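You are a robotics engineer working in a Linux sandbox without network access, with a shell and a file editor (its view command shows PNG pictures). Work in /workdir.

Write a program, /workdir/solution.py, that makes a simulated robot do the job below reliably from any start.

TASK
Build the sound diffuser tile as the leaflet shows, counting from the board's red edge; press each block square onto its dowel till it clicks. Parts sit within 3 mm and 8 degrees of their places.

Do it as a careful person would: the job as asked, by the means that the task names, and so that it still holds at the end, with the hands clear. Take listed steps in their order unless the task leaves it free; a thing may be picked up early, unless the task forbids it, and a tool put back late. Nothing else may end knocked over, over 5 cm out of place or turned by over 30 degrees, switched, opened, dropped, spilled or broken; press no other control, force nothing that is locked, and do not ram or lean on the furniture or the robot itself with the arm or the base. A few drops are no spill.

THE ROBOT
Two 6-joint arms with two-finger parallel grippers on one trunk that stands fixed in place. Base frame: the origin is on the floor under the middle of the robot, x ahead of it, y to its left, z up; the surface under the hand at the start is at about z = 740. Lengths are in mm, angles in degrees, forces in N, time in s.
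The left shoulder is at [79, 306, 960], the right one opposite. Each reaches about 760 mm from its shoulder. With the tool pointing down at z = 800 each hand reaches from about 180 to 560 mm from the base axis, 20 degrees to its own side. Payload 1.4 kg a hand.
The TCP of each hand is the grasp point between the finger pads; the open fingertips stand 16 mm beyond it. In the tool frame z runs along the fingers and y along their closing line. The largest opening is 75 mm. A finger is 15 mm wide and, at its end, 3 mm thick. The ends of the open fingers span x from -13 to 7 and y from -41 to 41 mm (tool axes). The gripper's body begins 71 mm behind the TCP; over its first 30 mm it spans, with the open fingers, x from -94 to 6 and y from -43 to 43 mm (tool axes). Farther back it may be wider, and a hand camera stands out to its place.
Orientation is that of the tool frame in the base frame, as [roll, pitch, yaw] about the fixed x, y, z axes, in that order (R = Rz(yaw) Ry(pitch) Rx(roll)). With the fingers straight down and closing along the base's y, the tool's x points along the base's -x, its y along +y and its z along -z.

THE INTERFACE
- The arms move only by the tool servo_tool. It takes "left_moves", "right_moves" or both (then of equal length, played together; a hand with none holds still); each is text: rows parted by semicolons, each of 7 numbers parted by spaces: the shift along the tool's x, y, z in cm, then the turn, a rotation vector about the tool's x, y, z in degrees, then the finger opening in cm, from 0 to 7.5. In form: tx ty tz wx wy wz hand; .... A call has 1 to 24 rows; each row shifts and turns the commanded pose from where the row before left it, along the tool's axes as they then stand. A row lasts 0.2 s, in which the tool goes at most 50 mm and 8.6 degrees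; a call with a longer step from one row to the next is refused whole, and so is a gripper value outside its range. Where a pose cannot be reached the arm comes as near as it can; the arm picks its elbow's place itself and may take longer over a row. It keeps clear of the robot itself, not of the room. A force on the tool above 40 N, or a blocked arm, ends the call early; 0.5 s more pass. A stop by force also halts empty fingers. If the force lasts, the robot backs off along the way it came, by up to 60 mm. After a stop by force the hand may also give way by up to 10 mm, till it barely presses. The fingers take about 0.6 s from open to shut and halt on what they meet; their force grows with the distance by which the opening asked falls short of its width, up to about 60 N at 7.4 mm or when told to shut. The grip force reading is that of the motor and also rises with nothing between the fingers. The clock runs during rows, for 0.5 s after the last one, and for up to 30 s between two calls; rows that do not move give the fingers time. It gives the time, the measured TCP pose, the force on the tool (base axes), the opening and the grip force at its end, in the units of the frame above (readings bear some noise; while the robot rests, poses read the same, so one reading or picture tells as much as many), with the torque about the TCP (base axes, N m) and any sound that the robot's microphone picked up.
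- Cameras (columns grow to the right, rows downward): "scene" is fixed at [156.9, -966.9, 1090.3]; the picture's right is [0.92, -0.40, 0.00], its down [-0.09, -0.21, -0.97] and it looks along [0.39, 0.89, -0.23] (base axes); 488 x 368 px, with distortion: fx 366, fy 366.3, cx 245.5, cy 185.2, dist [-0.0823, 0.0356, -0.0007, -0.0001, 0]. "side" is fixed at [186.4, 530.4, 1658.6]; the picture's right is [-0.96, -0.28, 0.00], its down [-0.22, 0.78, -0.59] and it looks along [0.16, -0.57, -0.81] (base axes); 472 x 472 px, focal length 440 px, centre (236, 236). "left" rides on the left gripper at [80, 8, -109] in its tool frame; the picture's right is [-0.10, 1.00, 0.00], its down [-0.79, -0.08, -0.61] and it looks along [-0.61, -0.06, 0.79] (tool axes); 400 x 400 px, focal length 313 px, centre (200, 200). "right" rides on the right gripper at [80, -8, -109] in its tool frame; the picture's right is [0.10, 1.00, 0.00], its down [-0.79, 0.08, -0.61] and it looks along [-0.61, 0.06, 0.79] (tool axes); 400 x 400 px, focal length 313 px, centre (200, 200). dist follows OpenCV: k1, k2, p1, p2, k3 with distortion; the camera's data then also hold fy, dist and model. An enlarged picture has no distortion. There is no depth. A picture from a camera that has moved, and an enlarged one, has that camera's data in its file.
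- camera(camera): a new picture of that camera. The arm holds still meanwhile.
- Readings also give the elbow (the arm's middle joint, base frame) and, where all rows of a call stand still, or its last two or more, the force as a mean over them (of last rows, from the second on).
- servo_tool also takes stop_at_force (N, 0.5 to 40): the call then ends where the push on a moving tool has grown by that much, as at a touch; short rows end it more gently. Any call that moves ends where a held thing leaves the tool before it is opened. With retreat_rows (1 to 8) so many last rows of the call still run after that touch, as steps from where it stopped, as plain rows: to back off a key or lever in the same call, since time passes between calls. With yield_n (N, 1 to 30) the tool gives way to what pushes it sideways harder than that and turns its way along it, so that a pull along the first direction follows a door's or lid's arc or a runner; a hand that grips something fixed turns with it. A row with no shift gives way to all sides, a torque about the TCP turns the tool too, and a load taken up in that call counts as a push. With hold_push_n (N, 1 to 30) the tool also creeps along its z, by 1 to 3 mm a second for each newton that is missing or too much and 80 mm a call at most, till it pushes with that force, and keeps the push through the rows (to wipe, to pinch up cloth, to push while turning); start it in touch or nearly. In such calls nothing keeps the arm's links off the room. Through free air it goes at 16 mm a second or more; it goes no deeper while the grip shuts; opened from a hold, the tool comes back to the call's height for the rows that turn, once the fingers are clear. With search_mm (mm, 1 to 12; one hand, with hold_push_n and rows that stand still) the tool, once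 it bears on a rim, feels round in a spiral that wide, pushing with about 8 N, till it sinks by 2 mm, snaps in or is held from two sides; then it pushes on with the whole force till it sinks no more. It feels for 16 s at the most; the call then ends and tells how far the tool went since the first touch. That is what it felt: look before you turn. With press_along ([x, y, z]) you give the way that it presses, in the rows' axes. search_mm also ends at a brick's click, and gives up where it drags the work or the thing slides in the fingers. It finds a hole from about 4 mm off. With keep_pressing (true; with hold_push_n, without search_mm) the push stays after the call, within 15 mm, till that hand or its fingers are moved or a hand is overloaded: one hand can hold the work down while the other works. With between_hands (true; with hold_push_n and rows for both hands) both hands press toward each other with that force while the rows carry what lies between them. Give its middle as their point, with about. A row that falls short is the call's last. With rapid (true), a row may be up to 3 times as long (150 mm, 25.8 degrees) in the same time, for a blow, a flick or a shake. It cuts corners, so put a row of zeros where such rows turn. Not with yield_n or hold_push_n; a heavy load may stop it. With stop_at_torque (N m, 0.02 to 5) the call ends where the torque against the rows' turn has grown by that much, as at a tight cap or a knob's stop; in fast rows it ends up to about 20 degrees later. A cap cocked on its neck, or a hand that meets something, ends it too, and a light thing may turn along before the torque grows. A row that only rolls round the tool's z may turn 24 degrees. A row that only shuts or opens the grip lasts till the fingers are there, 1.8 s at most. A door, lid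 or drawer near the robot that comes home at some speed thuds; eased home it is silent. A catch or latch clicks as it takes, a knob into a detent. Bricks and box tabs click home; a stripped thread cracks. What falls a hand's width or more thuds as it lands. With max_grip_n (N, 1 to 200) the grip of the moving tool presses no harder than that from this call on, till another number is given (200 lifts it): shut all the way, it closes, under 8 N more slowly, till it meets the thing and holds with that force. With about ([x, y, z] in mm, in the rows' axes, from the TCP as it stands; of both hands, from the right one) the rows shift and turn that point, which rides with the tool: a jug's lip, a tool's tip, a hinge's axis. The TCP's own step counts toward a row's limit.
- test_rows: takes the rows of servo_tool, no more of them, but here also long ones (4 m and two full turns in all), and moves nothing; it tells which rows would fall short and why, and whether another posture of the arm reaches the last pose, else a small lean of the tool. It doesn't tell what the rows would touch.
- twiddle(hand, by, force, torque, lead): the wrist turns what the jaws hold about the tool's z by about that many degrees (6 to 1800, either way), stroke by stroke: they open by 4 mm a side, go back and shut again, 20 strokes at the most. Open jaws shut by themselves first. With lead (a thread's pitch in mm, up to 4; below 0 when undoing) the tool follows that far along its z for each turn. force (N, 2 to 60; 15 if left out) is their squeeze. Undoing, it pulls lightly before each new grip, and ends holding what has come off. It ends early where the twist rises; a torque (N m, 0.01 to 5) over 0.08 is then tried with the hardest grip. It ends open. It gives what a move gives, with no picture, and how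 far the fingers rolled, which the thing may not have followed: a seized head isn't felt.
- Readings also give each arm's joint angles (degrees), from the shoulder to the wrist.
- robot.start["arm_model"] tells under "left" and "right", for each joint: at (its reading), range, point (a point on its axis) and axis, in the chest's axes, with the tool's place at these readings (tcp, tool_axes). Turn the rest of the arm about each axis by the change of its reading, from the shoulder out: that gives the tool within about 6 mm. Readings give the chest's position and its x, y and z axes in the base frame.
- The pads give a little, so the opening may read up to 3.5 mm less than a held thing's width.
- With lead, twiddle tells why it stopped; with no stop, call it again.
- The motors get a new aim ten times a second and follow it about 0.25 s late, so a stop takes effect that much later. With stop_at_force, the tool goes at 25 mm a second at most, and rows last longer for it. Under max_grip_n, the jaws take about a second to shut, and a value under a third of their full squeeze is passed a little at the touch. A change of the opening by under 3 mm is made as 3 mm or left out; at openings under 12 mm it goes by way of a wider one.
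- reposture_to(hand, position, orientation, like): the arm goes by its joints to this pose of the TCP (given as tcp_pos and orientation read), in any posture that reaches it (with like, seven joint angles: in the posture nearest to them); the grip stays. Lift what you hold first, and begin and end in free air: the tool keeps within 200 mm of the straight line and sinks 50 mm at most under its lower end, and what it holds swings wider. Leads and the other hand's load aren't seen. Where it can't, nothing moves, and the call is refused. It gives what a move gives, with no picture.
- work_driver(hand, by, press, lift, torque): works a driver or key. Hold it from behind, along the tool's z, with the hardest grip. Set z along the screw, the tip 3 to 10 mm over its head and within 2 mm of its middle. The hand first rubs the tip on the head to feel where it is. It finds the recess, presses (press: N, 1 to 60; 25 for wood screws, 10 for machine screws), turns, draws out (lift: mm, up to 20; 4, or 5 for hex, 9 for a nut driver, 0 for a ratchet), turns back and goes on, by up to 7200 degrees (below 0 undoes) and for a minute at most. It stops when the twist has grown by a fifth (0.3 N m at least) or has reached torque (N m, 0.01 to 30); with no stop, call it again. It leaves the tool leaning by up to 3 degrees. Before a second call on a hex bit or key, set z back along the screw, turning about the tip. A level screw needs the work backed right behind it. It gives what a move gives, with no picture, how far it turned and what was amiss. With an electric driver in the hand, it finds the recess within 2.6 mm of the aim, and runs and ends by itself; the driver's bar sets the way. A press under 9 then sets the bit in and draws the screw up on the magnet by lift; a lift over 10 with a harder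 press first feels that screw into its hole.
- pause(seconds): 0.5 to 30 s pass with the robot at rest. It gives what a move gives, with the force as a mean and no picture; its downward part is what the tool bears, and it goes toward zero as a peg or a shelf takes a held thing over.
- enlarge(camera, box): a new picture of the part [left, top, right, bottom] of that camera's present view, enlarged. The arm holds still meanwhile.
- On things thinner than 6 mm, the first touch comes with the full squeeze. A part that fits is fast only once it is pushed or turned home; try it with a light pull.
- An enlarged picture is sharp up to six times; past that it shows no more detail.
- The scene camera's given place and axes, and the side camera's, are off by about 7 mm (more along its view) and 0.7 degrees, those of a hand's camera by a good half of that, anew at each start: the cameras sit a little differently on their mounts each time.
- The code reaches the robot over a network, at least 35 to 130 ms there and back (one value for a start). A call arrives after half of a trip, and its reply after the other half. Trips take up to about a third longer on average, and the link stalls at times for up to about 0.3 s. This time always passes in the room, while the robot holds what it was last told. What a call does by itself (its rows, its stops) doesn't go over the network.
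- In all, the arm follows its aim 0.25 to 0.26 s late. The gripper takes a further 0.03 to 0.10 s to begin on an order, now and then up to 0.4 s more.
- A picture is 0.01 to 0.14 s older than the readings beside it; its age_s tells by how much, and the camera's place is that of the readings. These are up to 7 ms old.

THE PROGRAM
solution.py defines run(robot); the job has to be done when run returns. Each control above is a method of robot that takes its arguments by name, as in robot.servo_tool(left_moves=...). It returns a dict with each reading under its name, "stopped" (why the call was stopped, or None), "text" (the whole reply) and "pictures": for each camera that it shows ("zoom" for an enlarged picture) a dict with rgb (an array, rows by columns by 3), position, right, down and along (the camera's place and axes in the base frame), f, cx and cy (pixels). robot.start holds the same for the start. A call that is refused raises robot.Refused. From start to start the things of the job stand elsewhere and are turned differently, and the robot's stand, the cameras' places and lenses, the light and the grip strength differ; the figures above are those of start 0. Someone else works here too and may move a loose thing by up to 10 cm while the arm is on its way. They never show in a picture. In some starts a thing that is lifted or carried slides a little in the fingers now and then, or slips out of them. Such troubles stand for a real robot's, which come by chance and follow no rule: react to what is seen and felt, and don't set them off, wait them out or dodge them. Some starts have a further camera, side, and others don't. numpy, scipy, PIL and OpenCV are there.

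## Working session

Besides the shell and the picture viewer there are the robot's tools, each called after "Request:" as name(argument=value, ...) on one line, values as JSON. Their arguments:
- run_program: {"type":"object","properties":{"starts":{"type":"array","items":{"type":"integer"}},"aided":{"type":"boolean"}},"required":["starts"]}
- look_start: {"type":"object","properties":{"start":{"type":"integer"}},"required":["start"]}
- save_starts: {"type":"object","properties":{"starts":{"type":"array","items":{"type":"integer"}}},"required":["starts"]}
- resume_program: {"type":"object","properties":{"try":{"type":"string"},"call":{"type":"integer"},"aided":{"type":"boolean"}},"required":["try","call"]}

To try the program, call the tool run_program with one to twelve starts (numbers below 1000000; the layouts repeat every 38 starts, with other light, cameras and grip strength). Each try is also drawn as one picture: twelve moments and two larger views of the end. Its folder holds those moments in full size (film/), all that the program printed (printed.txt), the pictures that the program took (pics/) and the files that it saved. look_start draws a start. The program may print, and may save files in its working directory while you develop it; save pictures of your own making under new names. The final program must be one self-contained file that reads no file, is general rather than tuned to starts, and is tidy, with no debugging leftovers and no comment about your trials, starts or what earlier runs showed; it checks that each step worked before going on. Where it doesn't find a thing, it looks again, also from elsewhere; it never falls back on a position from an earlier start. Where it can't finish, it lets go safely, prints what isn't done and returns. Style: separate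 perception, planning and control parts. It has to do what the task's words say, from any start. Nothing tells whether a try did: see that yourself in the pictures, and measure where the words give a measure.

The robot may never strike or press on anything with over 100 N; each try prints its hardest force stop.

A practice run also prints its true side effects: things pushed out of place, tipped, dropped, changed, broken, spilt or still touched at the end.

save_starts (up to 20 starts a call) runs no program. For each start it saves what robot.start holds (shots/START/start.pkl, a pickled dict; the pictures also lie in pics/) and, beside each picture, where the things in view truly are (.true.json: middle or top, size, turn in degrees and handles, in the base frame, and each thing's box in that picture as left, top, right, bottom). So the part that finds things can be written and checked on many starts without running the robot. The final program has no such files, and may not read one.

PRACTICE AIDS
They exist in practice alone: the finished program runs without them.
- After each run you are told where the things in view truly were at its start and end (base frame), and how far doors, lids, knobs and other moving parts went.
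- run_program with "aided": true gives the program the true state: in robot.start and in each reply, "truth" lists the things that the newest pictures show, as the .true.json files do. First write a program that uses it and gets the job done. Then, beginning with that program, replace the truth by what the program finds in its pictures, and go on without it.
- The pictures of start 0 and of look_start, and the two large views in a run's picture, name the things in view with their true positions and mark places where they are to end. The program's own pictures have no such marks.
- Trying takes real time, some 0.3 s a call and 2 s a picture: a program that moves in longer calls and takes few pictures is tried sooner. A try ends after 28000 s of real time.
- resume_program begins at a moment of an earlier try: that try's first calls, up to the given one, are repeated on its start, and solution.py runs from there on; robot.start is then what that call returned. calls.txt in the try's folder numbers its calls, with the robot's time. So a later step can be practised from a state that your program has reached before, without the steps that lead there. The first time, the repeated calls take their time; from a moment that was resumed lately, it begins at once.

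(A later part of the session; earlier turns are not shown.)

```bash
cd /workdir && cat src/2_find.py; cat src/9_dev.py
```

```text
WORK_ORIGIN, WORK_SPAN = np.array([120.0, -620.0]), np.array([800.0, 1240.0])
NEAREST_X = 172.0  # of a block in front of the robot's platform
FARTHEST = 745.0  # from an arm's foot, of a block that it might reach


def flatten_level(view, image, height, scale):
    """The image as it lies on a level plane over the work area: rows along y, columns along x."""
    shape = (int(WORK_SPAN[1] / scale), int(WORK_SPAN[0] / scale))
    return view.flatten(image, np.r_[WORK_ORIGIN, height], (scale, 0, 0), (0, scale, 0), shape)


def turned_grid(radius, scale, yaw):
    """The coordinates of a square template's pixels in axes turned by yaw."""
    ticks = scale * np.arange(-int(radius / scale), int(radius / scale) + 1)
    x, y = np.meshgrid(ticks, ticks)
    return x * np.cos(yaw) + y * np.sin(yaw), y * np.cos(yaw) - x * np.sin(yaw)


def correlate(image, template):
    return cv2.filter2D(image, -1, template.astype(np.float32), borderType=cv2.BORDER_CONSTANT)


def best_spot(score, scale):
    _, value, _, spot = cv2.minMaxLoc(score)
    return value, scale * np.array(spot, float)


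def cover(view, gain, corners):
    """For each set of corners, the sum of a half-size layer over their outline in the view."""
    outlines = np.int32(8 * np.clip(view.project(corners), -1000, 1000))
    return np.array([np.vdot(gain, cv2.fillConvexPoly(0 * gain, cv2.convexHull(outline), 1, shift=4))
                     for outline in outlines])


def best_cover(poses, deviations, probes):
    """The pose near these at which a body's outlines cover the most gain, found by a narrowing
    random search. Each probe is a view, a layer of gains for it and corners on the body."""
    random, count = np.random.default_rng(0), 250
    probes = [(view, np.float32(gain * view.free)[::2, ::2].copy(), points) for view, gain, points in probes]
    for narrowing in 0.85 ** np.arange(18):
        steps = narrowing * deviations * random.normal(size=(count, 6))
        poses = np.r_[poses, random.choice(poses, count) @ np.array([from_step(step) for step in steps])]
        scores = sum(cover(view, gain, points @ poses[:, :3, :3].swapaxes(1, 2) + poses[:, None, :3, 3])
                     for view, gain, points in probes)
        poses = poses[np.argsort(-scores)[:12]]
    return poses[0]


def find_board(view):
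    """The pose at which the board seems to be, by its wooden square and red edge, or None."""
    scale, half, colours = 4.0, BOARD_SIZE[0] / 2, np.moveaxis(view.colours, 2, 0)
    wood, red = colours[BEIGE] + colours[RED], colours[RED]
    tile = wood + 0.7 * (colours[ORANGE] + colours[PURPLE]) + 0.3 * colours[GREY] - colours[PALE]
    layers = (0.7 * tile, -0.3 * wood, 0.4 * red)
    flat = [flatten_level(view, layer * view.free, TABLE_Z + BOARD_SIZE[2], scale) for layer in layers]
    best = (0.4, None)
    for yaw in np.radians(np.arange(0, 360, 4)):
        x, y = turned_grid(160, scale, yaw)
        edge = np.maximum(abs(x), abs(y))
        parts = (edge < half, (edge >= half) & (edge < half + 12), (edge < half) & (y > half - RED_WIDTH))
        value, spot = best_spot(sum(correlate(image, part / part.sum())
                                    for image, part in zip(flat, parts)), scale)
        if value > best[0]:
            middle = np.r_[WORK_ORIGIN + spot, TABLE_Z + BOARD_SIZE[2] / 2]
            best = (value, make_pose(middle, rot_z(yaw)))
    if best[1] is None:
        return None
    strip = box_corners((2 * half, RED_WIDTH, 0)) + (0, half - RED_WIDTH / 2, BOARD_SIZE[2] / 2)
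    whole = 1.3 * (wood + colours[DOWEL]) - 0.7 * colours[PALE] - 0.3
    return best_cover([best[1]], spread([10, 10, 20], [6, 6, 4]),
                      [(view, whole, box_corners(BOARD_SIZE)), (view, 3 * red - 1, strip)])


def match_board(scene, view):
    """Fit a view of the board, which may show far from where it is expected; returns whether
    it then matches. If it doesn't, the scene stays as it was."""
    before = scene.snapshot()
    best = (0.62, before)
    for search in (False, True):
        scene.restore(before)
        view.place()
        seen = find_board(view) if search else None
        if seen is not None:
            scene.align(view, scene.board, seen)
        sighting = tile_sighting(scene.board, scene.fit(view, fingers=view.opening > 70))
        log("board", view.arm.side, search, "%d %.2f %d %.2f" % sighting)  # DEV
        if sighting.marks > 100 and sighting.quality > best[0]:
            best = (sighting.quality, scene.snapshot())
        if best[0] > 0.8:
            break
    scene.restore(best[1])
    view.place()
    return best[1] is not before


def find_leaflet(views, board):
    """The pose of the leaflet behind the board, from the outline of its plan, or None."""
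    scale, half, shape = 2.5, BOARD_SIZE[0] / 2, (64, 360)
    x, y = (values / PLAN_SCALE for values in turned_grid(66, scale, 0.0))
    edge = np.maximum(abs(x), abs(y))
    strip = (edge < half) & (y > half - RED_WIDTH)
    templates = (strip, (edge < half) & (edge > 2 * PITCH) & ~strip,
                 (edge > half + 4) & (edge < half + 18) & (y < half))
    layers = [np.dstack([view.colours[..., [RED, BEIGE, PALE]], np.ones(view.free.shape)])
              * view.free[..., None] for view in views]
    best = (0.55, None)
    for gap, yaw in itertools.product(np.arange(90, 240, 6), np.radians([-10, 0, 10])):
        axes = rot_z(yaw - np.pi / 2) @ rot_x(np.pi / 2 - LEAFLET_LEAN)
        origin = np.r_[board.local[:2, 3] + (gap, 0), TABLE_Z] - axes[:, 0] * scale * shape[1] / 2
        total = sum(view.flatten(layer, origin, scale * axes[:, 0], scale * axes[:, 1], shape)
                    for view, layer in zip(views, layers))
        score = sum(correlate(total[..., i] / np.maximum(total[..., 3], 2), part / part.sum())
                    for i, part in enumerate(templates)) / 3
        value, spot = best_spot(score, scale)
        if value > best[0]:
            middle = origin + axes @ np.r_[spot - PLAN_MIDDLE, -LEAFLET_SIZE[2] / 2]
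            best = (value, make_pose(middle, axes))
    return best[1]


def in_sight(scene, view, points, body):
    """Which of a body's points lie in the picture and aren't hidden by other things."""
    pixels = view.project(points)
    depth = cast(view, [other for other in scene.present(view) if other is not body], pixels).depth
    return view.shows(pixels) & (depth > view.to_camera(points)[:, 2])


def colours_at(scene, views, points, body):
    """The mean colour shares at points of a body, over the views that show them, or None."""
    seen = np.concatenate([view.at(view.colours, view.project(points))[in_sight(scene, view, points, body)]
                           for view in views])
    return seen.mean(axis=0) if len(seen) >= len(points) else None


def find_dowels(scene, views):
    """The cells of the board that have a dowel, or None if that isn't plain for some cell."""
    dowels = []
    for cell in CELLS:
        points = transform(scene.board.local, [cell_point(cell, z) for z in (4, 6, 8)])
        shares = colours_at(scene, views, points, scene.board)
        if shares is None or 0.12 < shares[DOWEL] + shares[ORANGE] < 0.45:
            return None
        if shares[DOWEL] + shares[ORANGE] > 0.12:
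            dowels.append(cell)
    return dowels


def read_plan(scene, views, least):
    """The kind of block that the leaflet shows on each dowel, or None if for some dowel no colour
    has that least share."""
    patch = np.array(list(itertools.product((-10, 0, 10), (-10, 0, 10), (0,))))
    plan = {}
    for cell in scene.board.dowels:
        points = scene.leaflet.plan_points(cell_point(cell) + patch)
        shares = colours_at(scene, views, points, scene.leaflet)
        if shares is None:
            return None
        votes = shares[[BEIGE, ORANGE, PURPLE, GREY]] + (0, 0, 0, shares[PALE])
        if votes.max() < 0.9: log("plan cell", cell, votes * 10)  # DEV
        if votes.max() < least:
            return None
        plan[cell] = COLOURS[int(np.argmax(votes))]
    return plan


def leftovers(scene, view, colour):
    """Two layers of the view: what no known thing explains, and what of that has this colour."""
    bodies = scene.present(view)
    labels = cv2.resize(np.float32(render(view, bodies).body), tuple(map(int, view.size)),
                        interpolation=cv2.INTER_NEAREST).astype(int)
    explained = np.zeros(labels.shape)
    for index, body in enumerate(bodies):
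        if body is not scene.board or body.colour == colour:
            own = view.colours[..., list(body.own_colours)].sum(axis=2) if body.own_colours else 1
            explained += (labels == index) * ramp(own, 0.1, 0.5)
    unknown = view.free * (1 - explained)
    return unknown, unknown * ramp(view.colours[..., colour], 0.1, 0.5)


def best_places(scene, score, scale, least, most):
    """The highest peaks of a score over the work area, within reach: (index, place) each."""
    places = WORK_ORIGIN + scale * np.dstack(np.indices(score.shape)[::-1])
    score = score * (places[..., 0] > NEAREST_X) * np.any(
        [np.linalg.norm(places - arm.foot[:2, 3], axis=2) < FARTHEST for arm in scene.arms.values()], axis=0)
    peaks = []
    while len(peaks) < most and score.max() >= least:
        spot = cv2.minMaxLoc(score)[3]
        peaks.append((spot[::-1], places[spot[::-1]]))
        cv2.circle(score, spot, int(30 / scale), 0, -1)
    return peaks


def standing_guesses(scene, layers, kind):
    """Poses at which a block that stands on the table would explain left-over pixels."""
    scale, height = 2.0, BLOCK_HEIGHTS[kind]
    votes = seen = 0
    for view, (unknown, tinted) in layers.items():
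        top = flatten_level(view, np.dstack([tinted, unknown]), TABLE_Z + height, scale)
        below = np.maximum(*(flatten_level(view, unknown - tinted, TABLE_Z + share * height, scale)
                             for share in (0.15, 0.55)))
        votes, seen = votes + top[..., 0] * (1 - 0.6 * below), seen + top[..., 1]
    footprint = np.float32(votes / np.maximum(seen, 1)) ** 2
    yaws, scores = np.radians(np.arange(0, 90, 10)), []
    for yaw in yaws:
        edge = np.abs(turned_grid(BLOCK_WIDTH / 2 + 22, scale, yaw)).max(axis=0) - BLOCK_WIDTH / 2
        face, rim = edge < -1, (edge > 1) & (edge < 8)
        scores.append(correlate(footprint, face / face.sum() - rim / rim.sum()))
    turns = yaws[np.argmax(scores, axis=0)]
    return [make_pose(np.r_[place, TABLE_Z + height / 2], rot_z(turns[index]))
            for index, place in best_places(scene, np.max(scores, axis=0), scale, 0.2, 8)]


def fallen_guesses(scene, layers, kind):
    """Poses at which a block that lies or leans anyhow would explain left-over pixels."""
    scale, levels, scores = 4.0, TABLE_Z + np.arange(20, 150, 15), []
    for level in levels:
        flat = sum(flatten_level(view, np.dstack(pair), level, scale) for view, pair in layers.items())
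        scores.append(cv2.blur((flat[..., 1] / (flat[..., 0] + 0.5)) ** 3, (9, 9)))
    heights = levels[np.argmax(scores, axis=0)]
    corners, guesses = box_corners((BLOCK_WIDTH, BLOCK_WIDTH, BLOCK_HEIGHTS[kind])), []
    for index, place in best_places(scene, np.max(scores, axis=0), scale, 0.15, 3):
        middle = np.r_[place, heights[index]]
        views = sorted((view for view in layers if view.shows(view.project(middle))),
                       key=lambda view: np.linalg.norm(view.camera[:3, 3] - middle))[:5]
        poses = [make_pose(middle, turn) for turn in Rotation.random(400, random_state=0).as_matrix()]
        probes = [(view, 2.3 * layers[view][1] - layers[view][0] - 0.05, corners) for view in views]
        if probes:
            guesses.append(best_cover(poses, spread(6.0, 16.0), probes))
    return guesses


def try_block(scene, views, block):
    """Fit a supposed block to the views; returns how well it matches, 0 to 1. Nothing else
    in the scene changes."""
    before, cameras = scene.snapshot(), [(view.tool, view.camera) for view in views]
    scene.add(block)
    scene.doubt_slide(block, 5.0, 8.0)
    scene.doubt(block, block.tumbled * spread(3.0, 6.0))
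    corners = transform(block.local, 0.7 * box_corners(block.size))
    worth = {view: np.sum(in_sight(scene, view, corners, block))
             / np.linalg.norm((view.camera[:3, 3] - corners[0]) * (1, 1, 0.6)) for view in views}
    best = [view for view in sorted(views, key=worth.get, reverse=True)[:4] if worth[view]]
    sightings = [scene.fit(view).get(block, UNSEEN) for view in best]
    scene.restore(before)
    for view, poses in zip(views, cameras):
        view.tool, view.camera = poses
    return sum(s.marks * s.colour * s.edges for s in sightings) / (sum(s.marks for s in sightings) + 12)


def best_block(scene, views, kind, guess, tumbled):
    """The block that matches the views best near a guessed pose, and how well it does."""
    best = (0.0, None)
    for turn in np.radians([0, 0, 30, -30]):
        block = Block(kind, guess @ make_pose(rotation=rot_z(turn)))
        block.tumbled = tumbled
        quality = try_block(scene, views, block)
        if quality > best[0]:
            best, guess = (quality, block), block.local
        if not 0.15 < best[0] < 0.7:
            break
    log("guess", kind, guess[:2, 3], round(best[0], 2), guess[2, 2:])  # DEV
    return best


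def find_blocks(scene, views, ghosts=(), tumbled=False):
    """Add to the scene the blocks seen in the views, as many as the plan needs, but none at the
    places of ghosts. The plainest come first: they explain what hides the others. Unless they
    may have tumbled, they stand on the table."""
    wanted = Counter(scene.plan.values())
    for least, kind in itertools.product((0.62, 0.56, 0.5), reversed(BLOCK_HEIGHTS)):
        missing = wanted[kind] - sum(block.kind == kind for block in scene.blocks)
        if missing <= 0 or not views:
            continue
        layers = {view: leftovers(scene, view, COLOURS.index(kind)) for view in views}
        guesses = standing_guesses(scene, layers, kind)
        guesses += fallen_guesses(scene, layers, kind) if tumbled else []
        found = [best_block(scene, views, kind, guess, tumbled) for guess in guesses]
        for quality, block in sorted(found, key=lambda entry: -entry[0]):
            taken = [other.pose()[:3, 3] for other in scene.resting] + list(ghosts)
            if quality > least and missing and all(
                    np.linalg.norm(place - block.local[:3, 3]) > 28 for place in taken):
                scene.add(block)
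                scene.doubt_slide(block, 2.0, 3.0)
                missing -= 1
                if tumbled:
                    scene.doubt(block, spread(1.5, 3.0))
                    find_hole(scene, views, block)


def hole_evidence(scene, view, block):
    """How strongly the view speaks for the block's hole being at its -z end, or (below 0) against."""
    angles = np.radians(np.arange(0, 360, 30))
    eye = transform(inverse(block.local), view.camera[:3, 3])
    end = np.array([0, 0, np.sign(eye[2]) * block.size[2] / 2])
    circle = np.c_[np.cos(angles), np.sin(angles), 0 * angles]
    points = transform(block.local, np.concatenate([end + radius * circle for radius in (1.2, 2.8, 9, 12)]))
    facing = abs(unit(eye - end)[2])
    if facing < GRAZING or not in_sight(scene, view, points, block).all():
        return 0.0
    middle, around = np.split(view.at(view.rgb, view.project(points)).mean(axis=1), 2)
    middle, darkest, usual = np.percentile(middle, 30), *np.percentile(around, (10, 50))
    log("hole", block, end[2], round(facing, 2), round(middle / darkest, 2), round(middle / usual, 2), round(usual))  # DEV
    plain = 1 if middle > 0.9 * usual else -1 if middle < 0.85 * darkest else 0
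    return plain * np.sign(end[2]) * facing * (200 / np.linalg.norm(eye)) ** 2


def find_hole(scene, views, block):
    """Turn a tumbled block end over end if its hole isn't where it was thought to be; returns
    whether that was so."""
    block.hole_evidence += sum(hole_evidence(scene, view, block) for view in views)
    if block.hole_evidence >= 0:
        return False
    scene.assign(block, None, block.local @ make_pose(rotation=rot_x(np.pi)))
    scene.doubt(block, spread(1.5, 3.0))
    block.hole_evidence *= -1
    return True


def find_load(scene, view):
    """Search for the held block, which may have slid and swung between the fingers; returns its
    pose in the tool frame if that is plainly another than before, else None."""
    block, before, stride = scene.load(view.arm), scene.snapshot(), 4
    held, others = block.local, [body for body in scene.present(view) if body is not block]
    behind = render(view, others, stride)
    colours = view.colours[::stride, ::stride]
    alike = np.array([body.colour == block.colour for body in others] + [False])[behind.body]
    gain = np.minimum(2 * colours[..., block.colour] + colours[..., TAKEN_FOR[block.colour]] - 1, ~alike)
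    gain *= view.free[::stride, ::stride] / 5

    def covered(local):
        block.local = local
        return gain[render(view, [block], stride).depth < behind.depth].sum()

    def refined(local, doubt):
        scene.assign(block, view.arm, local)
        scene.doubt(block, doubt)
        sighting = scene.fit(view, ignore=others).get(block, UNSEEN)
        result = covered(block.local) + 2 * sighting.marks * (2 * sighting.edges - 1), block.local
        scene.restore(before)
        return result

    down = -view.tool[2, :3] * (1, 0, 1)
    guesses = [make_pose(GRIP_POINT, rot_y(np.radians(swing))) @ shifted(held, slide * down - GRIP_POINT)
               for slide, swing in itertools.product(range(-8, 36, 4), range(-35, 36, 5))]
    guesses = sorted(guesses, key=covered, reverse=True)[:10]
    score, local = max((refined(guess, spread(3.0, 4.0)) for guess in guesses), key=lambda match: match[0])
    better = score - refined(held, spread(0.3, 0.5))[0]
    if better > 8: log("load %.0f %.0f" % (score, better), to_step(local @ inverse(held)) * (1, 1, 1, 57, 57, 57))  # DEV
    return local if better > 28 and displacement(block, held, local) > 2 else None




import pickle, time
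np.set_printoptions(precision=1, suppress=True, linewidth=200)
cv2.setNumThreads(1)
REC=None
import builtins
def log(*a):
    if REC: builtins.print(*a,file=REC.file,flush=True)
    else: builtins.print(*a,flush=True)
def print(*a,**k):
    if REC and str(a[0]).startswith('Trying'): return
    builtins.print(*a,**k)
def clock(): return REC.clock if REC else 0
class Recorder:
    def __init__(s,robot):
        global REC; REC=s
        s.robot=robot; s.start=robot.start; s.Refused=robot.Refused; s.file=open('log.txt','w'); s.clock=0; s.n=0; s.k=0; s.pics={}; s.last=None
        os.makedirs('dump',exist_ok=True)
    known=None; tcp=[]; held=[]
    def monitor(s,r):
        if 'left_tcp_pos' in r: s.held=s.tcp; s.tcp=[np.array(r[k+'_tcp_pos']) for k in SIDES if 20<r[k+'_grip_width']<50]
        T=r.get('truth') or []
        if s.known is None: s.known=list(s.start.get('truth') or [])
        for t in T:
            c=np.array(t['centre'])
            if any(k['name']==t['name'] and np.linalg.norm(c-k['centre'])<3.5 and abs(k['tilt']-t['tilt'])<4 for k in s.known): continue
            s.known.append(t)
            if not any(np.linalg.norm(c-p)<60 for p in s.tcp+s.held) or 'board' in t['name']: log('MOVED',s.n,s.clock,t['name'],t['centre'],t['yaw'],t['tilt'])
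    def __getattr__(s,name):
        def call(**kw):
            s.n+=1
            try: r=getattr(s.robot,name)(**kw)
            except s.Refused as e: log('!! refused',s.n,name,e); raise
            s.clock=r.get('clock',s.clock)
            s.reply=r; s.monitor(r)
            if name=='camera': s.last=r
            else:
                extra=[l for l in r['text'].split('\n') if l and l!='heard: snap' and not l.startswith(('left_','right_','left joints','right joints','chest','clock','stops so far','head pan'))]
                if extra or r['stopped']: log('!!',s.n,s.clock,r['stopped'],extra)
            return r
        return call
def truth_of(b,view):
    P=b.pose(view.tool); T=[t for t in view.truth or [] if t['name'].startswith(b.kind if isinstance(b,Block) else 'dowel')]
    return min(T,key=lambda t:np.linalg.norm(t['centre']-P[:3,3])) if T else None
def state(scene):
    nm=lambda c: None if c is None else 'board' if c is scene.board else c.side
    return dict(cov=scene.covariance.copy(),plan=scene.plan,dowels=scene.board and scene.board.dowels,arms={k:(a.errors.copy(),a.neutral,a.mount) for k,a in scene.arms.items()},
        bodies=[(getattr(b,'kind',type(b).__name__),b.local,nm(b.carrier),b.slot,getattr(b,'cell',None)) for b in scene.bodies])
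def load_dump(path):
    d=pickle.load(open(path,'rb')); S=d['state']; sc=Scene(pickle.load(open('/workdir/shots/0/start.pkl','rb')))
    sc.covariance=S['cov']; sc.plan=S['plan']
    for k,a in sc.arms.items(): a.errors,a.neutral,a.mount=S['arms'][k]
    for kind,local,c,slot,cell in S['bodies']:
        if kind=='Board': b=sc.board=Board(local); b.dowels=S['dowels']
        elif kind=='Leaflet': b=sc.leaflet=Leaflet(local)
        else: b=Block(kind,local); b.cell=cell
        b.slot=slot; b.carrier=sc.board if c=='board' else sc.arms.get(c); sc.bodies.append(b)
    v=View(sc.arms[d['side']],d['picture'],d['opening']); v.truth=d['truth']; v.tool,v.camera=d['poses']
    return sc,v
def dump(tag,scene,view,sightings=None):
    if not REC: return
    L=scene.load(view.arm)
    if L and tag=='before': REC.grip=L.local
    if L and tag=='after':
        d=to_step(inverse(REC.grip)@L.local)
        if np.linalg.norm(d[:3])>2.5 or np.linalg.norm(d[3:])>.04: log('SLID',REC.k,REC.n,d[:3],np.degrees(d[3:]))
    if tag!='after':
        REC.k+=1
        pickle.dump(dict(state=state(scene),picture=view.picture,side=view.arm.side,opening=view.opening,truth=view.truth,poses=(view.tool,view.camera)),open('dump/%03d_%s.pkl'%(REC.k,tag),'wb'))
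    for b,s in (sightings or {}).items():
        if s.doubtful:
            t=truth_of(b,view) if not isinstance(b,Leaflet) else None
            log('   see',REC.k,'call',REC.n,'BAD' if s.bad else 'ok' if s.good else 'weak',getattr(b,'kind',type(b).__name__),'held' if isinstance(b.carrier,ArmModel) else getattr(b,'cell',''),b.pose(view.tool)[:3,3],s.area,'%.2f'%s.colour,s.marks,'%.2f'%s.edges,t and (t['centre'],t['tilt']))

def overlay(scene, view, scale=1):
    im=cv2.resize(view.rgb[...,::-1].astype(np.uint8),None,fx=scale,fy=scale,interpolation=cv2.INTER_CUBIC)
    b=scene.present(view)
    m=EdgeMatch(view,b,b,view.opening>70) if b else None
    if m and len(m.point):
        m.search(2*m.slack)
        for p,ok in zip(m.pixel,(m.weight>0)&(abs(m.misses())<m.slack)):
            cv2.circle(im,tuple(np.rint(((p+.5)*scale-.5)*16).astype(int).tolist()),16,(0,255,0) if ok else (255,0,255),-1,cv2.LINE_AA,4)
    return im
PAL=np.array([(120,200,230),(0,120,255),(200,0,150),(50,50,50),(0,0,220),(0,160,0),(255,255,255)],np.float32)
def classes(view): return (view.colours@PAL*(0.5+0.5*view.free[...,None])).astype(np.uint8)
def sheet(ims,cols,name='/workdir/view/a.png'):
    ims=list(ims)
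    while len(ims)%cols: ims.append(ims[0]*0)
    cv2.imwrite(name,np.vstack([np.hstack(ims[i:i+cols]) for i in range(0,len(ims),cols)]))
```

Request:
run_program(starts=[16,27,35,47,49,311,322,333,344,355,366,377], aided=true)

```text
start 16: the program ran to its end; ended at 919 s after 506 calls; force stops 0; side effects: none; picture: runs/035_start16/film.png
truly, at the start (base frame, mm): dowel board middle [365.0, -24.0, 756.0], turned -91.0 degrees; purple block middle [356.0, 190.0, 780.0], turned -159.0 degrees; beige block middle [212.0, 53.0, 755.0], turned 27.0 degrees; grey block middle [440.0, -234.0, 792.0], turned 40.0 degrees; orange block middle [346.0, -191.0, 767.0], turned -157.0 degrees; beige block middle [276.0, -180.0, 755.0], turned 174.0 degrees; grey block middle [481.0, 245.0, 792.0], turned -23.0 degrees; orange block middle [239.0, 246.0, 767.0], turned 106.0 degrees; purple block middle [308.0, -346.0, 780.0], turned -10.0 degrees; orange block middle [451.0, 183.0, 767.0], turned 166.0 degrees; purple block middle [450.0, 120.0, 780.0], turned -95.0 degrees; beige block middle [224.0, -246.0, 755.0], turned 118.0 degrees; grey block middle [493.0, -337.0, 792.0], turned -24.0 degrees; orange block middle [322.0, -280.0, 767.0], turned -45.0 degrees; beige block middle [339.0, 125.0, 755.0], turned -75.0 degrees; grey block middle [375.0, 259.0, 792.0], turned 86.0 degrees
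truly, at the end (base frame, mm): dowel board middle [365.0, -24.0, 756.0], turned -91.0 degrees; purple block middle [344.0, -44.0, 800.0], turned -91.0 degrees; beige block middle [304.0, -43.0, 775.0], turned 88.0 degrees; grey block middle [424.0, -45.0, 813.0], turned -2.0 degrees; orange block middle [424.0, -85.0, 788.0], turned 179.0 degrees; beige block middle [386.0, 35.0, 775.0], turned -92.0 degrees; grey block middle [304.0, -83.0, 813.0], turned 178.0 degrees; orange block middle [346.0, 36.0, 788.0], turned 179.0 degrees; purple block middle [384.0, -85.0, 800.0], turned -1.0 degrees; orange block middle [305.0, -3.0, 788.0], turned 178.0 degrees; purple block middle [426.0, 35.0, 800.0], turned 180.0 degrees; beige block middle [344.0, -84.0, 775.0], turned 178.0 degrees; grey block middle [385.0, -5.0, 813.0], turned -2.0 degrees; orange block middle [384.0, -45.0, 788.0], turned -1.0 degrees; beige block middle [425.0, -5.0, 775.0], turned -92.0 degrees; grey block middle [306.0, 37.0, 813.0], turned -2.0 degrees
The tile is built: every block clicked onto its dowel.

start 27: the program ran to its end; ended at 1030 s after 551 calls; force stops 0; side effects: none; picture: runs/035_start27/film.png
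truly, at the start (base frame, mm): dowel board middle [406.0, -30.0, 756.0], turned -91.0 degrees; purple block middle [456.0, 243.0, 780.0], turned 104.0 degrees; beige block middle [262.0, -40.0, 755.0], turned -31.0 degrees; grey block middle [382.0, -318.0, 792.0], turned -110.0 degrees; orange block middle [301.0, -235.0, 767.0], turned -88.0 degrees; beige block middle [393.0, -216.0, 755.0], turned 10.0 degrees; grey block middle [330.0, 126.0, 792.0], turned 10.0 degrees; orange block middle [261.0, 42.0, 767.0], turned -151.0 degrees; purple block middle [499.0, -191.0, 780.0], turned -106.0 degrees; orange block middle [494.0, 168.0, 767.0], turned -45.0 degrees; purple block middle [319.0, 195.0, 780.0], turned -104.0 degrees; beige block middle [300.0, -326.0, 755.0], turned -80.0 degrees; grey block middle [458.0, -286.0, 792.0], turned 92.0 degrees; orange block middle [572.0, -336.0, 767.0], turned -4.0 degrees; beige block middle [393.0, 125.0, 755.0], turned -151.0 degrees; grey block middle [610.0, 239.0, 792.0], turned -149.0 degrees
truly, at the end (base frame, mm): dowel board middle [404.0, -29.0, 756.0], turned -91.0 degrees; purple block middle [384.0, -49.0, 800.0], turned 180.0 degrees; beige block middle [465.0, -10.0, 775.0], turned 89.0 degrees; grey block middle [464.0, -50.0, 813.0], turned -1.0 degrees; orange block middle [463.0, -90.0, 788.0], turned -90.0 degrees; beige block middle [425.0, 30.0, 775.0], turned -1.0 degrees; grey block middle [345.0, 31.0, 813.0], turned -1.0 degrees; orange block middle [424.0, -50.0, 788.0], turned 179.0 degrees; purple block middle [423.0, -90.0, 800.0], turned -91.0 degrees; orange block middle [385.0, 31.0, 788.0], turned -1.0 degrees; purple block middle [465.0, 30.0, 800.0], turned 90.0 degrees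; beige block middle [383.0, -89.0, 775.0], turned -91.0 degrees; grey block middle [425.0, -10.0, 813.0], turned 89.0 degrees; orange block middle [345.0, -9.0, 788.0], turned 89.0 degrees; beige block middle [344.0, -49.0, 775.0], turned -91.0 degrees; grey block middle [343.0, -89.0, 813.0], turned 88.0 degrees
The tile is built: every block clicked onto its dowel.

start 35: the program ran to its end; ended at 1135 s after 587 calls; force stops 0; side effects: none; picture: runs/035_start35/film.png
truly, at the start (base frame, mm): dowel board middle [376.0, -43.0, 756.0], turned -88.0 degrees; purple block middle [441.0, 197.0, 780.0], turned -166.0 degrees; beige block middle [206.0, 185.0, 755.0], turned -74.0 degrees; grey block middle [551.0, -216.0, 792.0], turned -60.0 degrees; orange block middle [221.0, -280.0, 767.0], turned 80.0 degrees; beige block middle [413.0, -331.0, 755.0], turned 47.0 degrees; grey block middle [316.0, 101.0, 792.0], turned -99.0 degrees; orange block middle [237.0, 246.0, 767.0], turned 104.0 degrees; purple block middle [243.0, -213.0, 780.0], turned -41.0 degrees; orange block middle [297.0, 171.0, 767.0], turned 148.0 degrees; purple block middle [429.0, 111.0, 780.0], turned 17.0 degrees; beige block middle [301.0, -324.0, 755.0], turned 98.0 degrees; grey block middle [483.0, -310.0, 792.0], turned 49.0 degrees; orange block middle [195.0, 80.0, 767.0], turned -8.0 degrees; beige block middle [423.0, -219.0, 755.0], turned 99.0 degrees; grey block middle [316.0, 267.0, 792.0], turned -168.0 degrees
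truly, at the end (base frame, mm): dowel board middle [376.0, -43.0, 756.0], turned -88.0 degrees; purple block middle [433.0, 19.0, 800.0], turned 92.0 degrees; beige block middle [317.0, -66.0, 775.0], turned -178.0 degrees; grey block middle [318.0, -106.0, 813.0], turned 3.0 degrees; orange block middle [315.0, -26.0, 788.0], turned 91.0 degrees; beige block middle [358.0, -104.0, 775.0], turned 93.0 degrees; grey block middle [313.0, 14.0, 813.0], turned -88.0 degrees; orange block middle [438.0, -101.0, 788.0], turned 92.0 degrees; purple block middle [398.0, -102.0, 800.0], turned -88.0 degrees; orange block middle [396.0, -62.0, 788.0], turned -178.0 degrees; purple block middle [356.0, -64.0, 800.0], turned 2.0 degrees; beige block middle [393.0, 18.0, 775.0], turned 92.0 degrees; grey block middle [395.0, -22.0, 813.0], turned 91.0 degrees; orange block middle [353.0, 16.0, 788.0], turned 2.0 degrees; beige block middle [435.0, -21.0, 775.0], turned -178.0 degrees; grey block middle [436.0, -61.0, 813.0], turned -178.0 degrees
The tile is built: every block clicked onto its dowel.

start 47: the program ran to its end; ended at 983 s after 529 calls; force stops 0; side effects: none; picture: runs/035_start47/film.png
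truly, at the start (base frame, mm): dowel board middle [510.0, -122.0, 756.0], turned -88.0 degrees; purple block middle [525.0, 128.0, 780.0], turned -110.0 degrees; beige block middle [352.0, 48.0, 755.0], turned 105.0 degrees; grey block middle [509.0, -403.0, 792.0], turned -162.0 degrees; orange block middle [393.0, -407.0, 767.0], turned -125.0 degrees; beige block middle [501.0, -324.0, 755.0], turned -161.0 degrees; grey block middle [410.0, 106.0, 792.0], turned 2.0 degrees; orange block middle [428.0, 166.0, 767.0], turned -13.0 degrees; purple block middle [433.0, -283.0, 780.0], turned -52.0 degrees; orange block middle [364.0, -80.0, 767.0], turned 155.0 degrees; purple block middle [578.0, 58.0, 780.0], turned 87.0 degrees; beige block middle [363.0, -252.0, 755.0], turned 63.0 degrees; grey block middle [581.0, -415.0, 792.0], turned 26.0 degrees; orange block middle [576.0, -338.0, 767.0], turned -44.0 degrees; beige block middle [501.0, 48.0, 755.0], turned 121.0 degrees; grey block middle [622.0, 138.0, 792.0], turned -150.0 degrees
truly, at the end (base frame, mm): dowel board middle [510.0, -122.0, 756.0], turned -88.0 degrees; purple block middle [532.0, -181.0, 800.0], turned -88.0 degrees; beige block middle [492.0, -183.0, 775.0], turned -178.0 degrees; grey block middle [447.0, -65.0, 813.0], turned 2.0 degrees; orange block middle [531.0, -141.0, 788.0], turned 92.0 degrees; beige block middle [451.0, -145.0, 775.0], turned -88.0 degrees; grey block middle [571.0, -140.0, 813.0], turned -88.0 degrees; orange block middle [487.0, -63.0, 788.0], turned 92.0 degrees; purple block middle [567.0, -60.0, 800.0], turned 2.0 degrees; orange block middle [572.0, -180.0, 788.0], turned 92.0 degrees; purple block middle [491.0, -143.0, 800.0], turned -179.0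 degrees; beige block middle [569.0, -100.0, 775.0], turned 92.0 degrees; grey block middle [529.0, -102.0, 813.0], turned 1.0 degrees; orange block middle [449.0, -105.0, 788.0], turned 92.0 degrees; beige block middle [527.0, -62.0, 775.0], turned -178.0 degrees; grey block middle [452.0, -185.0, 813.0], turned 91.0 degrees
The tile is built: every block clicked onto its dowel.

start 49: the program ran to its end; ended at 936 s after 518 calls; force stops 0; side effects: none; picture: runs/035_start49/film.png
truly, at the start (base frame, mm): dowel board middle [458.0, -140.0, 756.0], turned 78.0 degrees; purple block middle [520.0, 47.0, 780.0], turned -126.0 degrees; beige block middle [285.0, -137.0, 755.0], turned 178.0 degrees; grey block middle [632.0, -410.0, 792.0], turned 149.0 degrees; orange block middle [318.0, -365.0, 767.0], turned -76.0 degrees; beige block middle [392.0, -402.0, 755.0], turned 5.0 degrees; grey block middle [372.0, 53.0, 792.0], turned 99.0 degrees; orange block middle [366.0, 141.0, 767.0], turned 112.0 degrees; purple block middle [449.0, -311.0, 780.0], turned -48.0 degrees; orange block middle [306.0, 29.0, 767.0], turned -115.0 degrees; purple block middle [434.0, 47.0, 780.0], turned -91.0 degrees; beige block middle [369.0, -297.0, 755.0], turned -91.0 degrees; grey block middle [466.0, -393.0, 792.0], turned -127.0 degrees; orange block middle [314.0, -466.0, 767.0], turned 7.0 degrees; beige block middle [701.0, 145.0, 755.0], turned -121.0 degrees; grey block middle [434.0, 106.0, 792.0], turned 76.0 degrees
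truly, at the end (base frame, mm): dowel board middle [457.0, -140.0, 756.0], turned 77.0 degrees; purple block middle [451.0, -77.0, 800.0], turned 168.0 degrees; beige block middle [490.0, -86.0, 775.0], turned 167.0 degrees; grey block middle [403.0, -108.0, 813.0], turned 167.0 degrees; orange block middle [512.0, -173.0, 788.0], turned -103.0 degrees; beige block middle [425.0, -194.0, 775.0], turned 78.0 degrees; grey block middle [503.0, -212.0, 813.0], turned 77.0 degrees; orange block middle [464.0, -203.0, 788.0], turned 77.0 degrees; purple block middle [481.0, -125.0, 800.0], turned -13.0 degrees; orange block middle [412.0, -68.0, 788.0], turned 167.0 degrees; purple block middle [386.0, -186.0, 800.0], turned -11.0 degrees; beige block middle [520.0, -134.0, 775.0], turned -13.0 degrees; grey block middle [433.0, -155.0, 813.0], turned -102.0 degrees; orange block middle [442.0, -116.0, 788.0], turned -12.0 degrees; beige block middle [394.0, -147.0, 775.0], turned -103.0 degrees; grey block middle [529.0, -95.0, 813.0], turned 78.0 degrees
The tile is built: every block clicked onto its dowel.

start 311: the program ran to its end; ended at 986 s after 517 calls; force stops 0; side effects: none; picture: runs/035_start311/film.png
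truly, at the start (base frame, mm): dowel board middle [473.0, 67.0, 756.0], turned -93.0 degrees; purple block middle [505.0, 284.0, 780.0], turned 137.0 degrees; beige block middle [464.0, 216.0, 755.0], turned -115.0 degrees; grey block middle [325.0, -262.0, 792.0], turned 21.0 degrees; orange block middle [343.0, -163.0, 767.0], turned 52.0 degrees; beige block middle [541.0, -170.0, 755.0], turned 107.0 degrees; grey block middle [413.0, 359.0, 792.0], turned 131.0 degrees; orange block middle [325.0, 235.0, 767.0], turned -63.0 degrees; purple block middle [420.0, -194.0, 780.0], turned -55.0 degrees; orange block middle [392.0, 252.0, 767.0], turned 99.0 degrees; purple block middle [551.0, 379.0, 780.0], turned 101.0 degrees; beige block middle [324.0, -4.0, 755.0], turned -166.0 degrees; grey block middle [634.0, -197.0, 792.0], turned 121.0 degrees; orange block middle [314.0, 110.0, 767.0], turned -44.0 degrees; beige block middle [497.0, -105.0, 755.0], turned 121.0 degrees; grey block middle [610.0, 311.0, 792.0], turned -59.0 degrees
truly, at the end (base frame, mm): dowel board middle [472.0, 67.0, 756.0], turned -93.0 degrees; purple block middle [535.0, 124.0, 800.0], turned 88.0 degrees; beige block middle [495.0, 126.0, 775.0], turned 87.0 degrees; grey block middle [410.0, 9.0, 813.0], turned -3.0 degrees; orange block middle [530.0, 4.0, 788.0], turned 87.0 degrees; beige block middle [412.0, 49.0, 775.0], turned 87.0 degrees; grey block middle [493.0, 86.0, 813.0], turned -3.0 degrees; orange block middle [491.0, 46.0, 788.0], turned 177.0 degrees; purple block middle [490.0, 6.0, 800.0], turned -94.0 degrees; orange block middle [413.0, 89.0, 788.0], turned -3.0 degrees; purple block middle [452.0, 48.0, 800.0], turned 87.0 degrees; beige block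 middle [533.0, 84.0, 775.0], turned 177.0 degrees; grey block middle [415.0, 129.0, 813.0], turned 178.0 degrees; orange block middle [455.0, 127.0, 788.0], turned -93.0 degrees; beige block middle [450.0, 8.0, 775.0], turned 177.0 degrees; grey block middle [531.0, 44.0, 813.0], turned -92.0 degrees
The tile is built: every block clicked onto its dowel.

start 322: the program ran to its end; ended at 453 s after 230 calls; force stops 0; side effects: df beige on the floor; picture: runs/035_start322/film.png
truly, at the start (base frame, mm): dowel board middle [465.0, -140.0, 756.0], turned -90.0 degrees; purple block middle [346.0, 74.0, 780.0], turned -73.0 degrees; beige block middle [317.0, -1.0, 755.0], turned 122.0 degrees; grey block middle [547.0, -400.0, 792.0], turned 77.0 degrees; orange block middle [312.0, -213.0, 767.0], turned -18.0 degrees; beige block middle [522.0, -292.0, 755.0], turned -66.0 degrees; grey block middle [487.0, 34.0, 792.0], turned -170.0 degrees; orange block middle [440.0, 119.0, 767.0], turned -119.0 degrees; purple block middle [293.0, -290.0, 780.0], turned 86.0 degrees; orange block middle [408.0, 8.0, 767.0], turned -76.0 degrees; purple block middle [512.0, 138.0, 780.0], turned -61.0 degrees; beige block middle [338.0, -389.0, 755.0], turned 146.0 degrees; grey block middle [482.0, -419.0, 792.0], turned -13.0 degrees; orange block middle [419.0, -322.0, 767.0], turned 30.0 degrees; beige block middle [318.0, -101.0, 755.0], turned -31.0 degrees; grey block middle [584.0, 139.0, 792.0], turned -140.0 degrees
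truly, at the end (base frame, mm): dowel board middle [465.0, -140.0, 756.0], turned -90.0 degrees; purple block middle [346.0, 74.0, 780.0], turned -73.0 degrees; beige block middle [446.0, -408.0, 19.0], turned 41.0 degrees; grey block middle [547.0, -400.0, 792.0], turned 77.0 degrees; orange block middle [312.0, -213.0, 767.0], turned -18.0 degrees; beige block middle [485.0, -80.0, 775.0], turned 0.0 degrees; grey block middle [487.0, 34.0, 792.0], turned -170.0 degrees; orange block middle [440.0, 119.0, 767.0], turned -119.0 degrees; purple block middle [293.0, -290.0, 780.0], turned 86.0 degrees; orange block middle [408.0, 8.0, 767.0], turned -76.0 degrees; purple block middle [512.0, 138.0, 780.0], turned -61.0 degrees; beige block middle [445.0, -200.0, 775.0], turned -180.0 degrees; grey block middle [482.0, -419.0, 792.0], turned -13.0 degrees; orange block middle [419.0, -322.0, 767.0], turned 30.0 degrees; beige block middle [525.0, -120.0, 775.0], turned 0.0 degrees; grey block middle [584.0, 139.0, 792.0], turned -140.0 degrees
Not finished: no beige block can be brought to the board. Without a block, counting from the red edge: row 1 column 1, row 1 column 3, row 1 column 4, row 2 column 2, row 2 column 3, row 2 column 4, row 3 column 1, row 3 column 3, row 4 column 1, row 4 column 2, row 4 column 3, row 4 column 4.

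start 333: the program ran to its end; ended at 967 s after 529 calls; force stops 0; side effects: none; picture: runs/035_start333/film.png
truly, at the start (base frame, mm): dowel board middle [420.0, -64.0, 756.0], turned -85.0 degrees; purple block middle [386.0, 244.0, 780.0], turned 87.0 degrees; beige block middle [259.0, 61.0, 755.0], turned 139.0 degrees; grey block middle [266.0, -104.0, 792.0], turned -133.0 degrees; orange block middle [387.0, -329.0, 767.0], turned 178.0 degrees; beige block middle [473.0, -218.0, 755.0], turned -33.0 degrees; grey block middle [493.0, 175.0, 792.0], turned -151.0 degrees; orange block middle [339.0, 167.0, 767.0], turned -150.0 degrees; purple block middle [267.0, -178.0, 780.0], turned 19.0 degrees; orange block middle [489.0, 269.0, 767.0], turned 48.0 degrees; purple block middle [422.0, 113.0, 780.0], turned 84.0 degrees; beige block middle [463.0, -309.0, 755.0], turned 155.0 degrees; grey block middle [383.0, -259.0, 792.0], turned -132.0 degrees; orange block middle [576.0, -320.0, 767.0], turned 172.0 degrees; beige block middle [261.0, -3.0, 755.0], turned 89.0 degrees; grey block middle [582.0, 246.0, 792.0], turned 164.0 degrees
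truly, at the end (base frame, mm): dowel board middle [420.0, -64.0, 756.0], turned -84.0 degrees; purple block middle [402.0, -86.0, 800.0], turned 95.0 degrees; beige block middle [406.0, -126.0, 775.0], turned 95.0 degrees; grey block middle [438.0, -42.0, 813.0], turned -85.0 degrees; orange block middle [486.0, -118.0, 788.0], turned 6.0 degrees; beige block middle [478.0, -38.0, 775.0], turned 6.0 degrees; grey block middle [355.0, -10.0, 813.0], turned -174.0 degrees; orange block middle [394.0, -6.0, 788.0], turned -85.0 degrees; purple block middle [446.0, -122.0, 800.0], turned 95.0 degrees; orange block middle [358.0, -50.0, 788.0], turned -85.0 degrees; purple block middle [474.0, 2.0, 800.0], turned 96.0 degrees; beige block middle [434.0, -2.0, 775.0], turned -175.0 degrees; grey block middle [482.0, -78.0, 813.0], turned -174.0 degrees; orange block middle [442.0, -82.0, 788.0], turned -84.0 degrees; beige block middle [362.0, -90.0, 775.0], turned 96.0 degrees; grey block middle [366.0, -130.0, 813.0], turned 94.0 degrees
The tile is built: every block clicked onto its dowel.

start 344: the program ran to its end; ended at 944 s after 507 calls; force stops 0; side effects: none; picture: runs/035_start344/film.png
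truly, at the start (base frame, mm): dowel board middle [415.0, -40.0, 756.0], turned -90.0 degrees; purple block middle [317.0, 214.0, 780.0], turned -138.0 degrees; beige block middle [337.0, 116.0, 755.0], turned 113.0 degrees; grey block middle [349.0, -205.0, 792.0], turned 112.0 degrees; orange block middle [265.0, -235.0, 767.0], turned 134.0 degrees; beige block middle [325.0, -322.0, 755.0], turned 134.0 degrees; grey block middle [384.0, 232.0, 792.0], turned -92.0 degrees; orange block middle [446.0, 123.0, 767.0], turned -41.0 degrees; purple block middle [244.0, -341.0, 780.0], turned 28.0 degrees; orange block middle [476.0, 235.0, 767.0], turned -4.0 degrees; purple block middle [244.0, -47.0, 780.0], turned 39.0 degrees; beige block middle [483.0, -216.0, 755.0], turned -31.0 degrees; grey block middle [393.0, -270.0, 792.0], turned 109.0 degrees; orange block middle [269.0, 64.0, 767.0], turned -45.0 degrees; beige block middle [265.0, 287.0, 755.0], turned -134.0 degrees; grey block middle [548.0, 212.0, 792.0], turned 139.0 degrees
truly, at the end (base frame, mm): dowel board middle [415.0, -40.0, 756.0], turned -90.0 degrees; purple block middle [395.0, -60.0, 800.0], turned -180.0 degrees; beige block middle [475.0, -20.0, 775.0], turned 90.0 degrees; grey block middle [475.0, -60.0, 813.0], turned 89.0 degrees; orange block middle [435.0, -60.0, 788.0], turned -90.0 degrees; beige block middle [395.0, -100.0, 775.0], turned -180.0 degrees; grey block middle [355.0, -100.0, 813.0], turned 179.0 degrees; orange block middle [395.0, 20.0, 788.0], turned -90.0 degrees; purple block middle [435.0, -100.0, 800.0], turned 0.0 degrees; orange block middle [355.0, -20.0, 788.0], turned 180.0 degrees; purple block middle [475.0, 20.0, 800.0], turned 0.0 degrees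; beige block middle [435.0, 20.0, 775.0], turned 0.0 degrees; grey block middle [435.0, -20.0, 813.0], turned 90.0 degrees; orange block middle [475.0, -100.0, 788.0], turned -90.0 degrees; beige block middle [355.0, -60.0, 775.0], turned -91.0 degrees; grey block middle [355.0, 20.0, 813.0], turned 90.0 degrees
The tile is built: every block clicked onto its dowel.

start 355: the program ran to its end; ended at 1128 s after 597 calls; force stops 0; side effects: none; picture: runs/035_start355/film.png
truly, at the start (base frame, mm): dowel board middle [404.0, -48.0, 756.0], turned -94.0 degrees; purple block middle [283.0, 264.0, 780.0], turned -32.0 degrees; beige block middle [349.0, 190.0, 755.0], turned -14.0 degrees; grey block middle [253.0, -48.0, 792.0], turned -67.0 degrees; orange block middle [271.0, -340.0, 767.0], turned 20.0 degrees; beige block middle [448.0, -266.0, 755.0], turned 115.0 degrees; grey block middle [609.0, 248.0, 792.0], turned -76.0 degrees; orange block middle [268.0, 171.0, 767.0], turned -96.0 degrees; purple block middle [294.0, -209.0, 780.0], turned -140.0 degrees; orange block middle [243.0, 67.0, 767.0], turned 102.0 degrees; purple block middle [486.0, 152.0, 780.0], turned 124.0 degrees; beige block middle [486.0, -339.0, 755.0], turned -15.0 degrees; grey block middle [617.0, -264.0, 792.0], turned 106.0 degrees; orange block middle [333.0, -281.0, 767.0], turned -86.0 degrees; beige block middle [468.0, 248.0, 755.0], turned 14.0 degrees; grey block middle [337.0, 124.0, 792.0], turned 78.0 degrees
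truly, at the end (base frame, mm): dowel board middle [405.0, -47.0, 756.0], turned -95.0 degrees; purple block middle [383.0, -65.0, 800.0], turned -94.0 degrees; beige block middle [343.0, -62.0, 775.0], turned -95.0 degrees; grey block middle [463.0, -72.0, 813.0], turned -95.0 degrees; orange block middle [423.0, -68.0, 788.0], turned 175.0 degrees; beige block middle [466.0, -32.0, 775.0], turned 175.0 degrees; grey block middle [350.0, 18.0, 813.0], turned 175.0 degrees; orange block middle [346.0, -22.0, 788.0], turned 85.0 degrees; purple block middle [420.0, -108.0, 800.0], turned -94.0 degrees; orange block middle [389.0, 14.0, 788.0], turned 175.0 degrees; purple block middle [469.0, 8.0, 800.0], turned -4.0 degrees; beige block middle [429.0, 11.0, 775.0], turned 175.0 degrees; grey block middle [340.0, -102.0, 813.0], turned 84.0 degrees; orange block middle [460.0, -112.0, 788.0], turned 86.0 degrees; beige block middle [380.0, -105.0, 775.0], turned -95.0 degrees; grey block middle [426.0, -29.0, 813.0], turned 85.0 degrees
The tile is built: every block clicked onto its dowel.

start 366: the program ran to its end; ended at 1030 s after 527 calls; force stops 0; side effects: none; picture: runs/035_start366/film.png
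truly, at the start (base frame, mm): dowel board middle [416.0, -138.0, 756.0], turned -91.0 degrees; purple block middle [360.0, 11.0, 780.0], turned -35.0 degrees; beige block middle [268.0, -61.0, 755.0], turned -155.0 degrees; grey block middle [518.0, -396.0, 792.0], turned -133.0 degrees; orange block middle [287.0, -374.0, 767.0], turned 119.0 degrees; beige block middle [670.0, -410.0, 755.0], turned 160.0 degrees; grey block middle [408.0, 163.0, 792.0], turned -9.0 degrees; orange block middle [265.0, 5.0, 767.0], turned 69.0 degrees; purple block middle [432.0, -415.0, 780.0], turned 52.0 degrees; orange block middle [416.0, 82.0, 767.0], turned 70.0 degrees; purple block middle [495.0, 59.0, 780.0], turned -115.0 degrees; beige block middle [330.0, -307.0, 755.0], turned 110.0 degrees; grey block middle [442.0, -323.0, 792.0], turned 103.0 degrees; orange block middle [359.0, -436.0, 767.0], turned 63.0 degrees; beige block middle [429.0, 21.0, 755.0], turned -84.0 degrees; grey block middle [507.0, 146.0, 792.0], turned 1.0 degrees
truly, at the end (base frame, mm): dowel board middle [415.0, -139.0, 756.0], turned -91.0 degrees; purple block middle [434.0, -199.0, 800.0], turned -1.0 degrees; beige block middle [436.0, -79.0, 775.0], turned -1.0 degrees; grey block middle [475.0, -159.0, 813.0], turned -90.0 degrees; orange block middle [396.0, -78.0, 788.0], turned 179.0 degrees; beige block middle [355.0, -158.0, 775.0], turned 89.0 degrees; grey block middle [354.0, -198.0, 813.0], turned 0.0 degrees; orange block middle [474.0, -199.0, 788.0], turned 90.0 degrees; purple block middle [476.0, -79.0, 800.0], turned 89.0 degrees; orange block middle [355.0, -118.0, 788.0], turned 89.0 degrees; purple block middle [395.0, -158.0, 800.0], turned 179.0 degrees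; beige block middle [475.0, -119.0, 775.0], turned 179.0 degrees; grey block middle [435.0, -119.0, 813.0], turned -91.0 degrees; orange block middle [435.0, -159.0, 788.0], turned -91.0 degrees; beige block middle [394.0, -198.0, 775.0], turned -1.0 degrees; grey block middle [356.0, -78.0, 813.0], turned 89.0 degrees
The tile is built: every block clicked onto its dowel.

start 377: the program ran to its end; ended at 1090 s after 584 calls; force stops 0; side effects: none; picture: runs/035_start377/film.png
truly, at the start (base frame, mm): dowel board middle [376.0, -43.0, 756.0], turned -88.0 degrees; purple block middle [441.0, 196.0, 780.0], turned -166.0 degrees; beige block middle [206.0, 184.0, 755.0], turned -75.0 degrees; grey block middle [551.0, -216.0, 792.0], turned -60.0 degrees; orange block middle [221.0, -280.0, 767.0], turned 80.0 degrees; beige block middle [413.0, -331.0, 755.0], turned 47.0 degrees; grey block middle [316.0, 101.0, 792.0], turned -99.0 degrees; orange block middle [237.0, 246.0, 767.0], turned 104.0 degrees; purple block middle [243.0, -213.0, 780.0], turned -41.0 degrees; orange block middle [298.0, 171.0, 767.0], turned 148.0 degrees; purple block middle [429.0, 111.0, 780.0], turned 17.0 degrees; beige block middle [301.0, -324.0, 755.0], turned 98.0 degrees; grey block middle [483.0, -310.0, 792.0], turned 49.0 degrees; orange block middle [195.0, 80.0, 767.0], turned -8.0 degrees; beige block middle [422.0, -219.0, 755.0], turned 99.0 degrees; grey block middle [316.0, 266.0, 792.0], turned -168.0 degrees
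truly, at the end (base frame, mm): dowel board middle [375.0, -44.0, 756.0], turned -87.0 degrees; purple block middle [433.0, 19.0, 800.0], turned 93.0 degrees; beige block middle [316.0, -66.0, 775.0], turned -88.0 degrees; grey block middle [318.0, -106.0, 813.0], turned 3.0 degrees; orange block middle [315.0, -26.0, 788.0], turned 2.0 degrees; beige block middle [358.0, -104.0, 775.0], turned 92.0 degrees; grey block middle [313.0, 14.0, 813.0], turned -87.0 degrees; orange block middle [438.0, -101.0, 788.0], turned 93.0 degrees; purple block middle [398.0, -103.0, 800.0], turned 3.0 degrees; orange block middle [396.0, -63.0, 788.0], turned -178.0 degrees; purple block middle [356.0, -64.0, 800.0], turned 3.0 degrees; beige block middle [393.0, 17.0, 775.0], turned 92.0 degrees; grey block middle [436.0, -61.0, 813.0], turned 92.0 degrees; orange block middle [353.0, 15.0, 788.0], turned 2.0 degrees; beige block middle [434.0, -21.0, 775.0], turned -177.0 degrees; grey block middle [395.0, -23.0, 813.0], turned -88.0 degrees
The tile is built: every block clicked onto its dowel.
```

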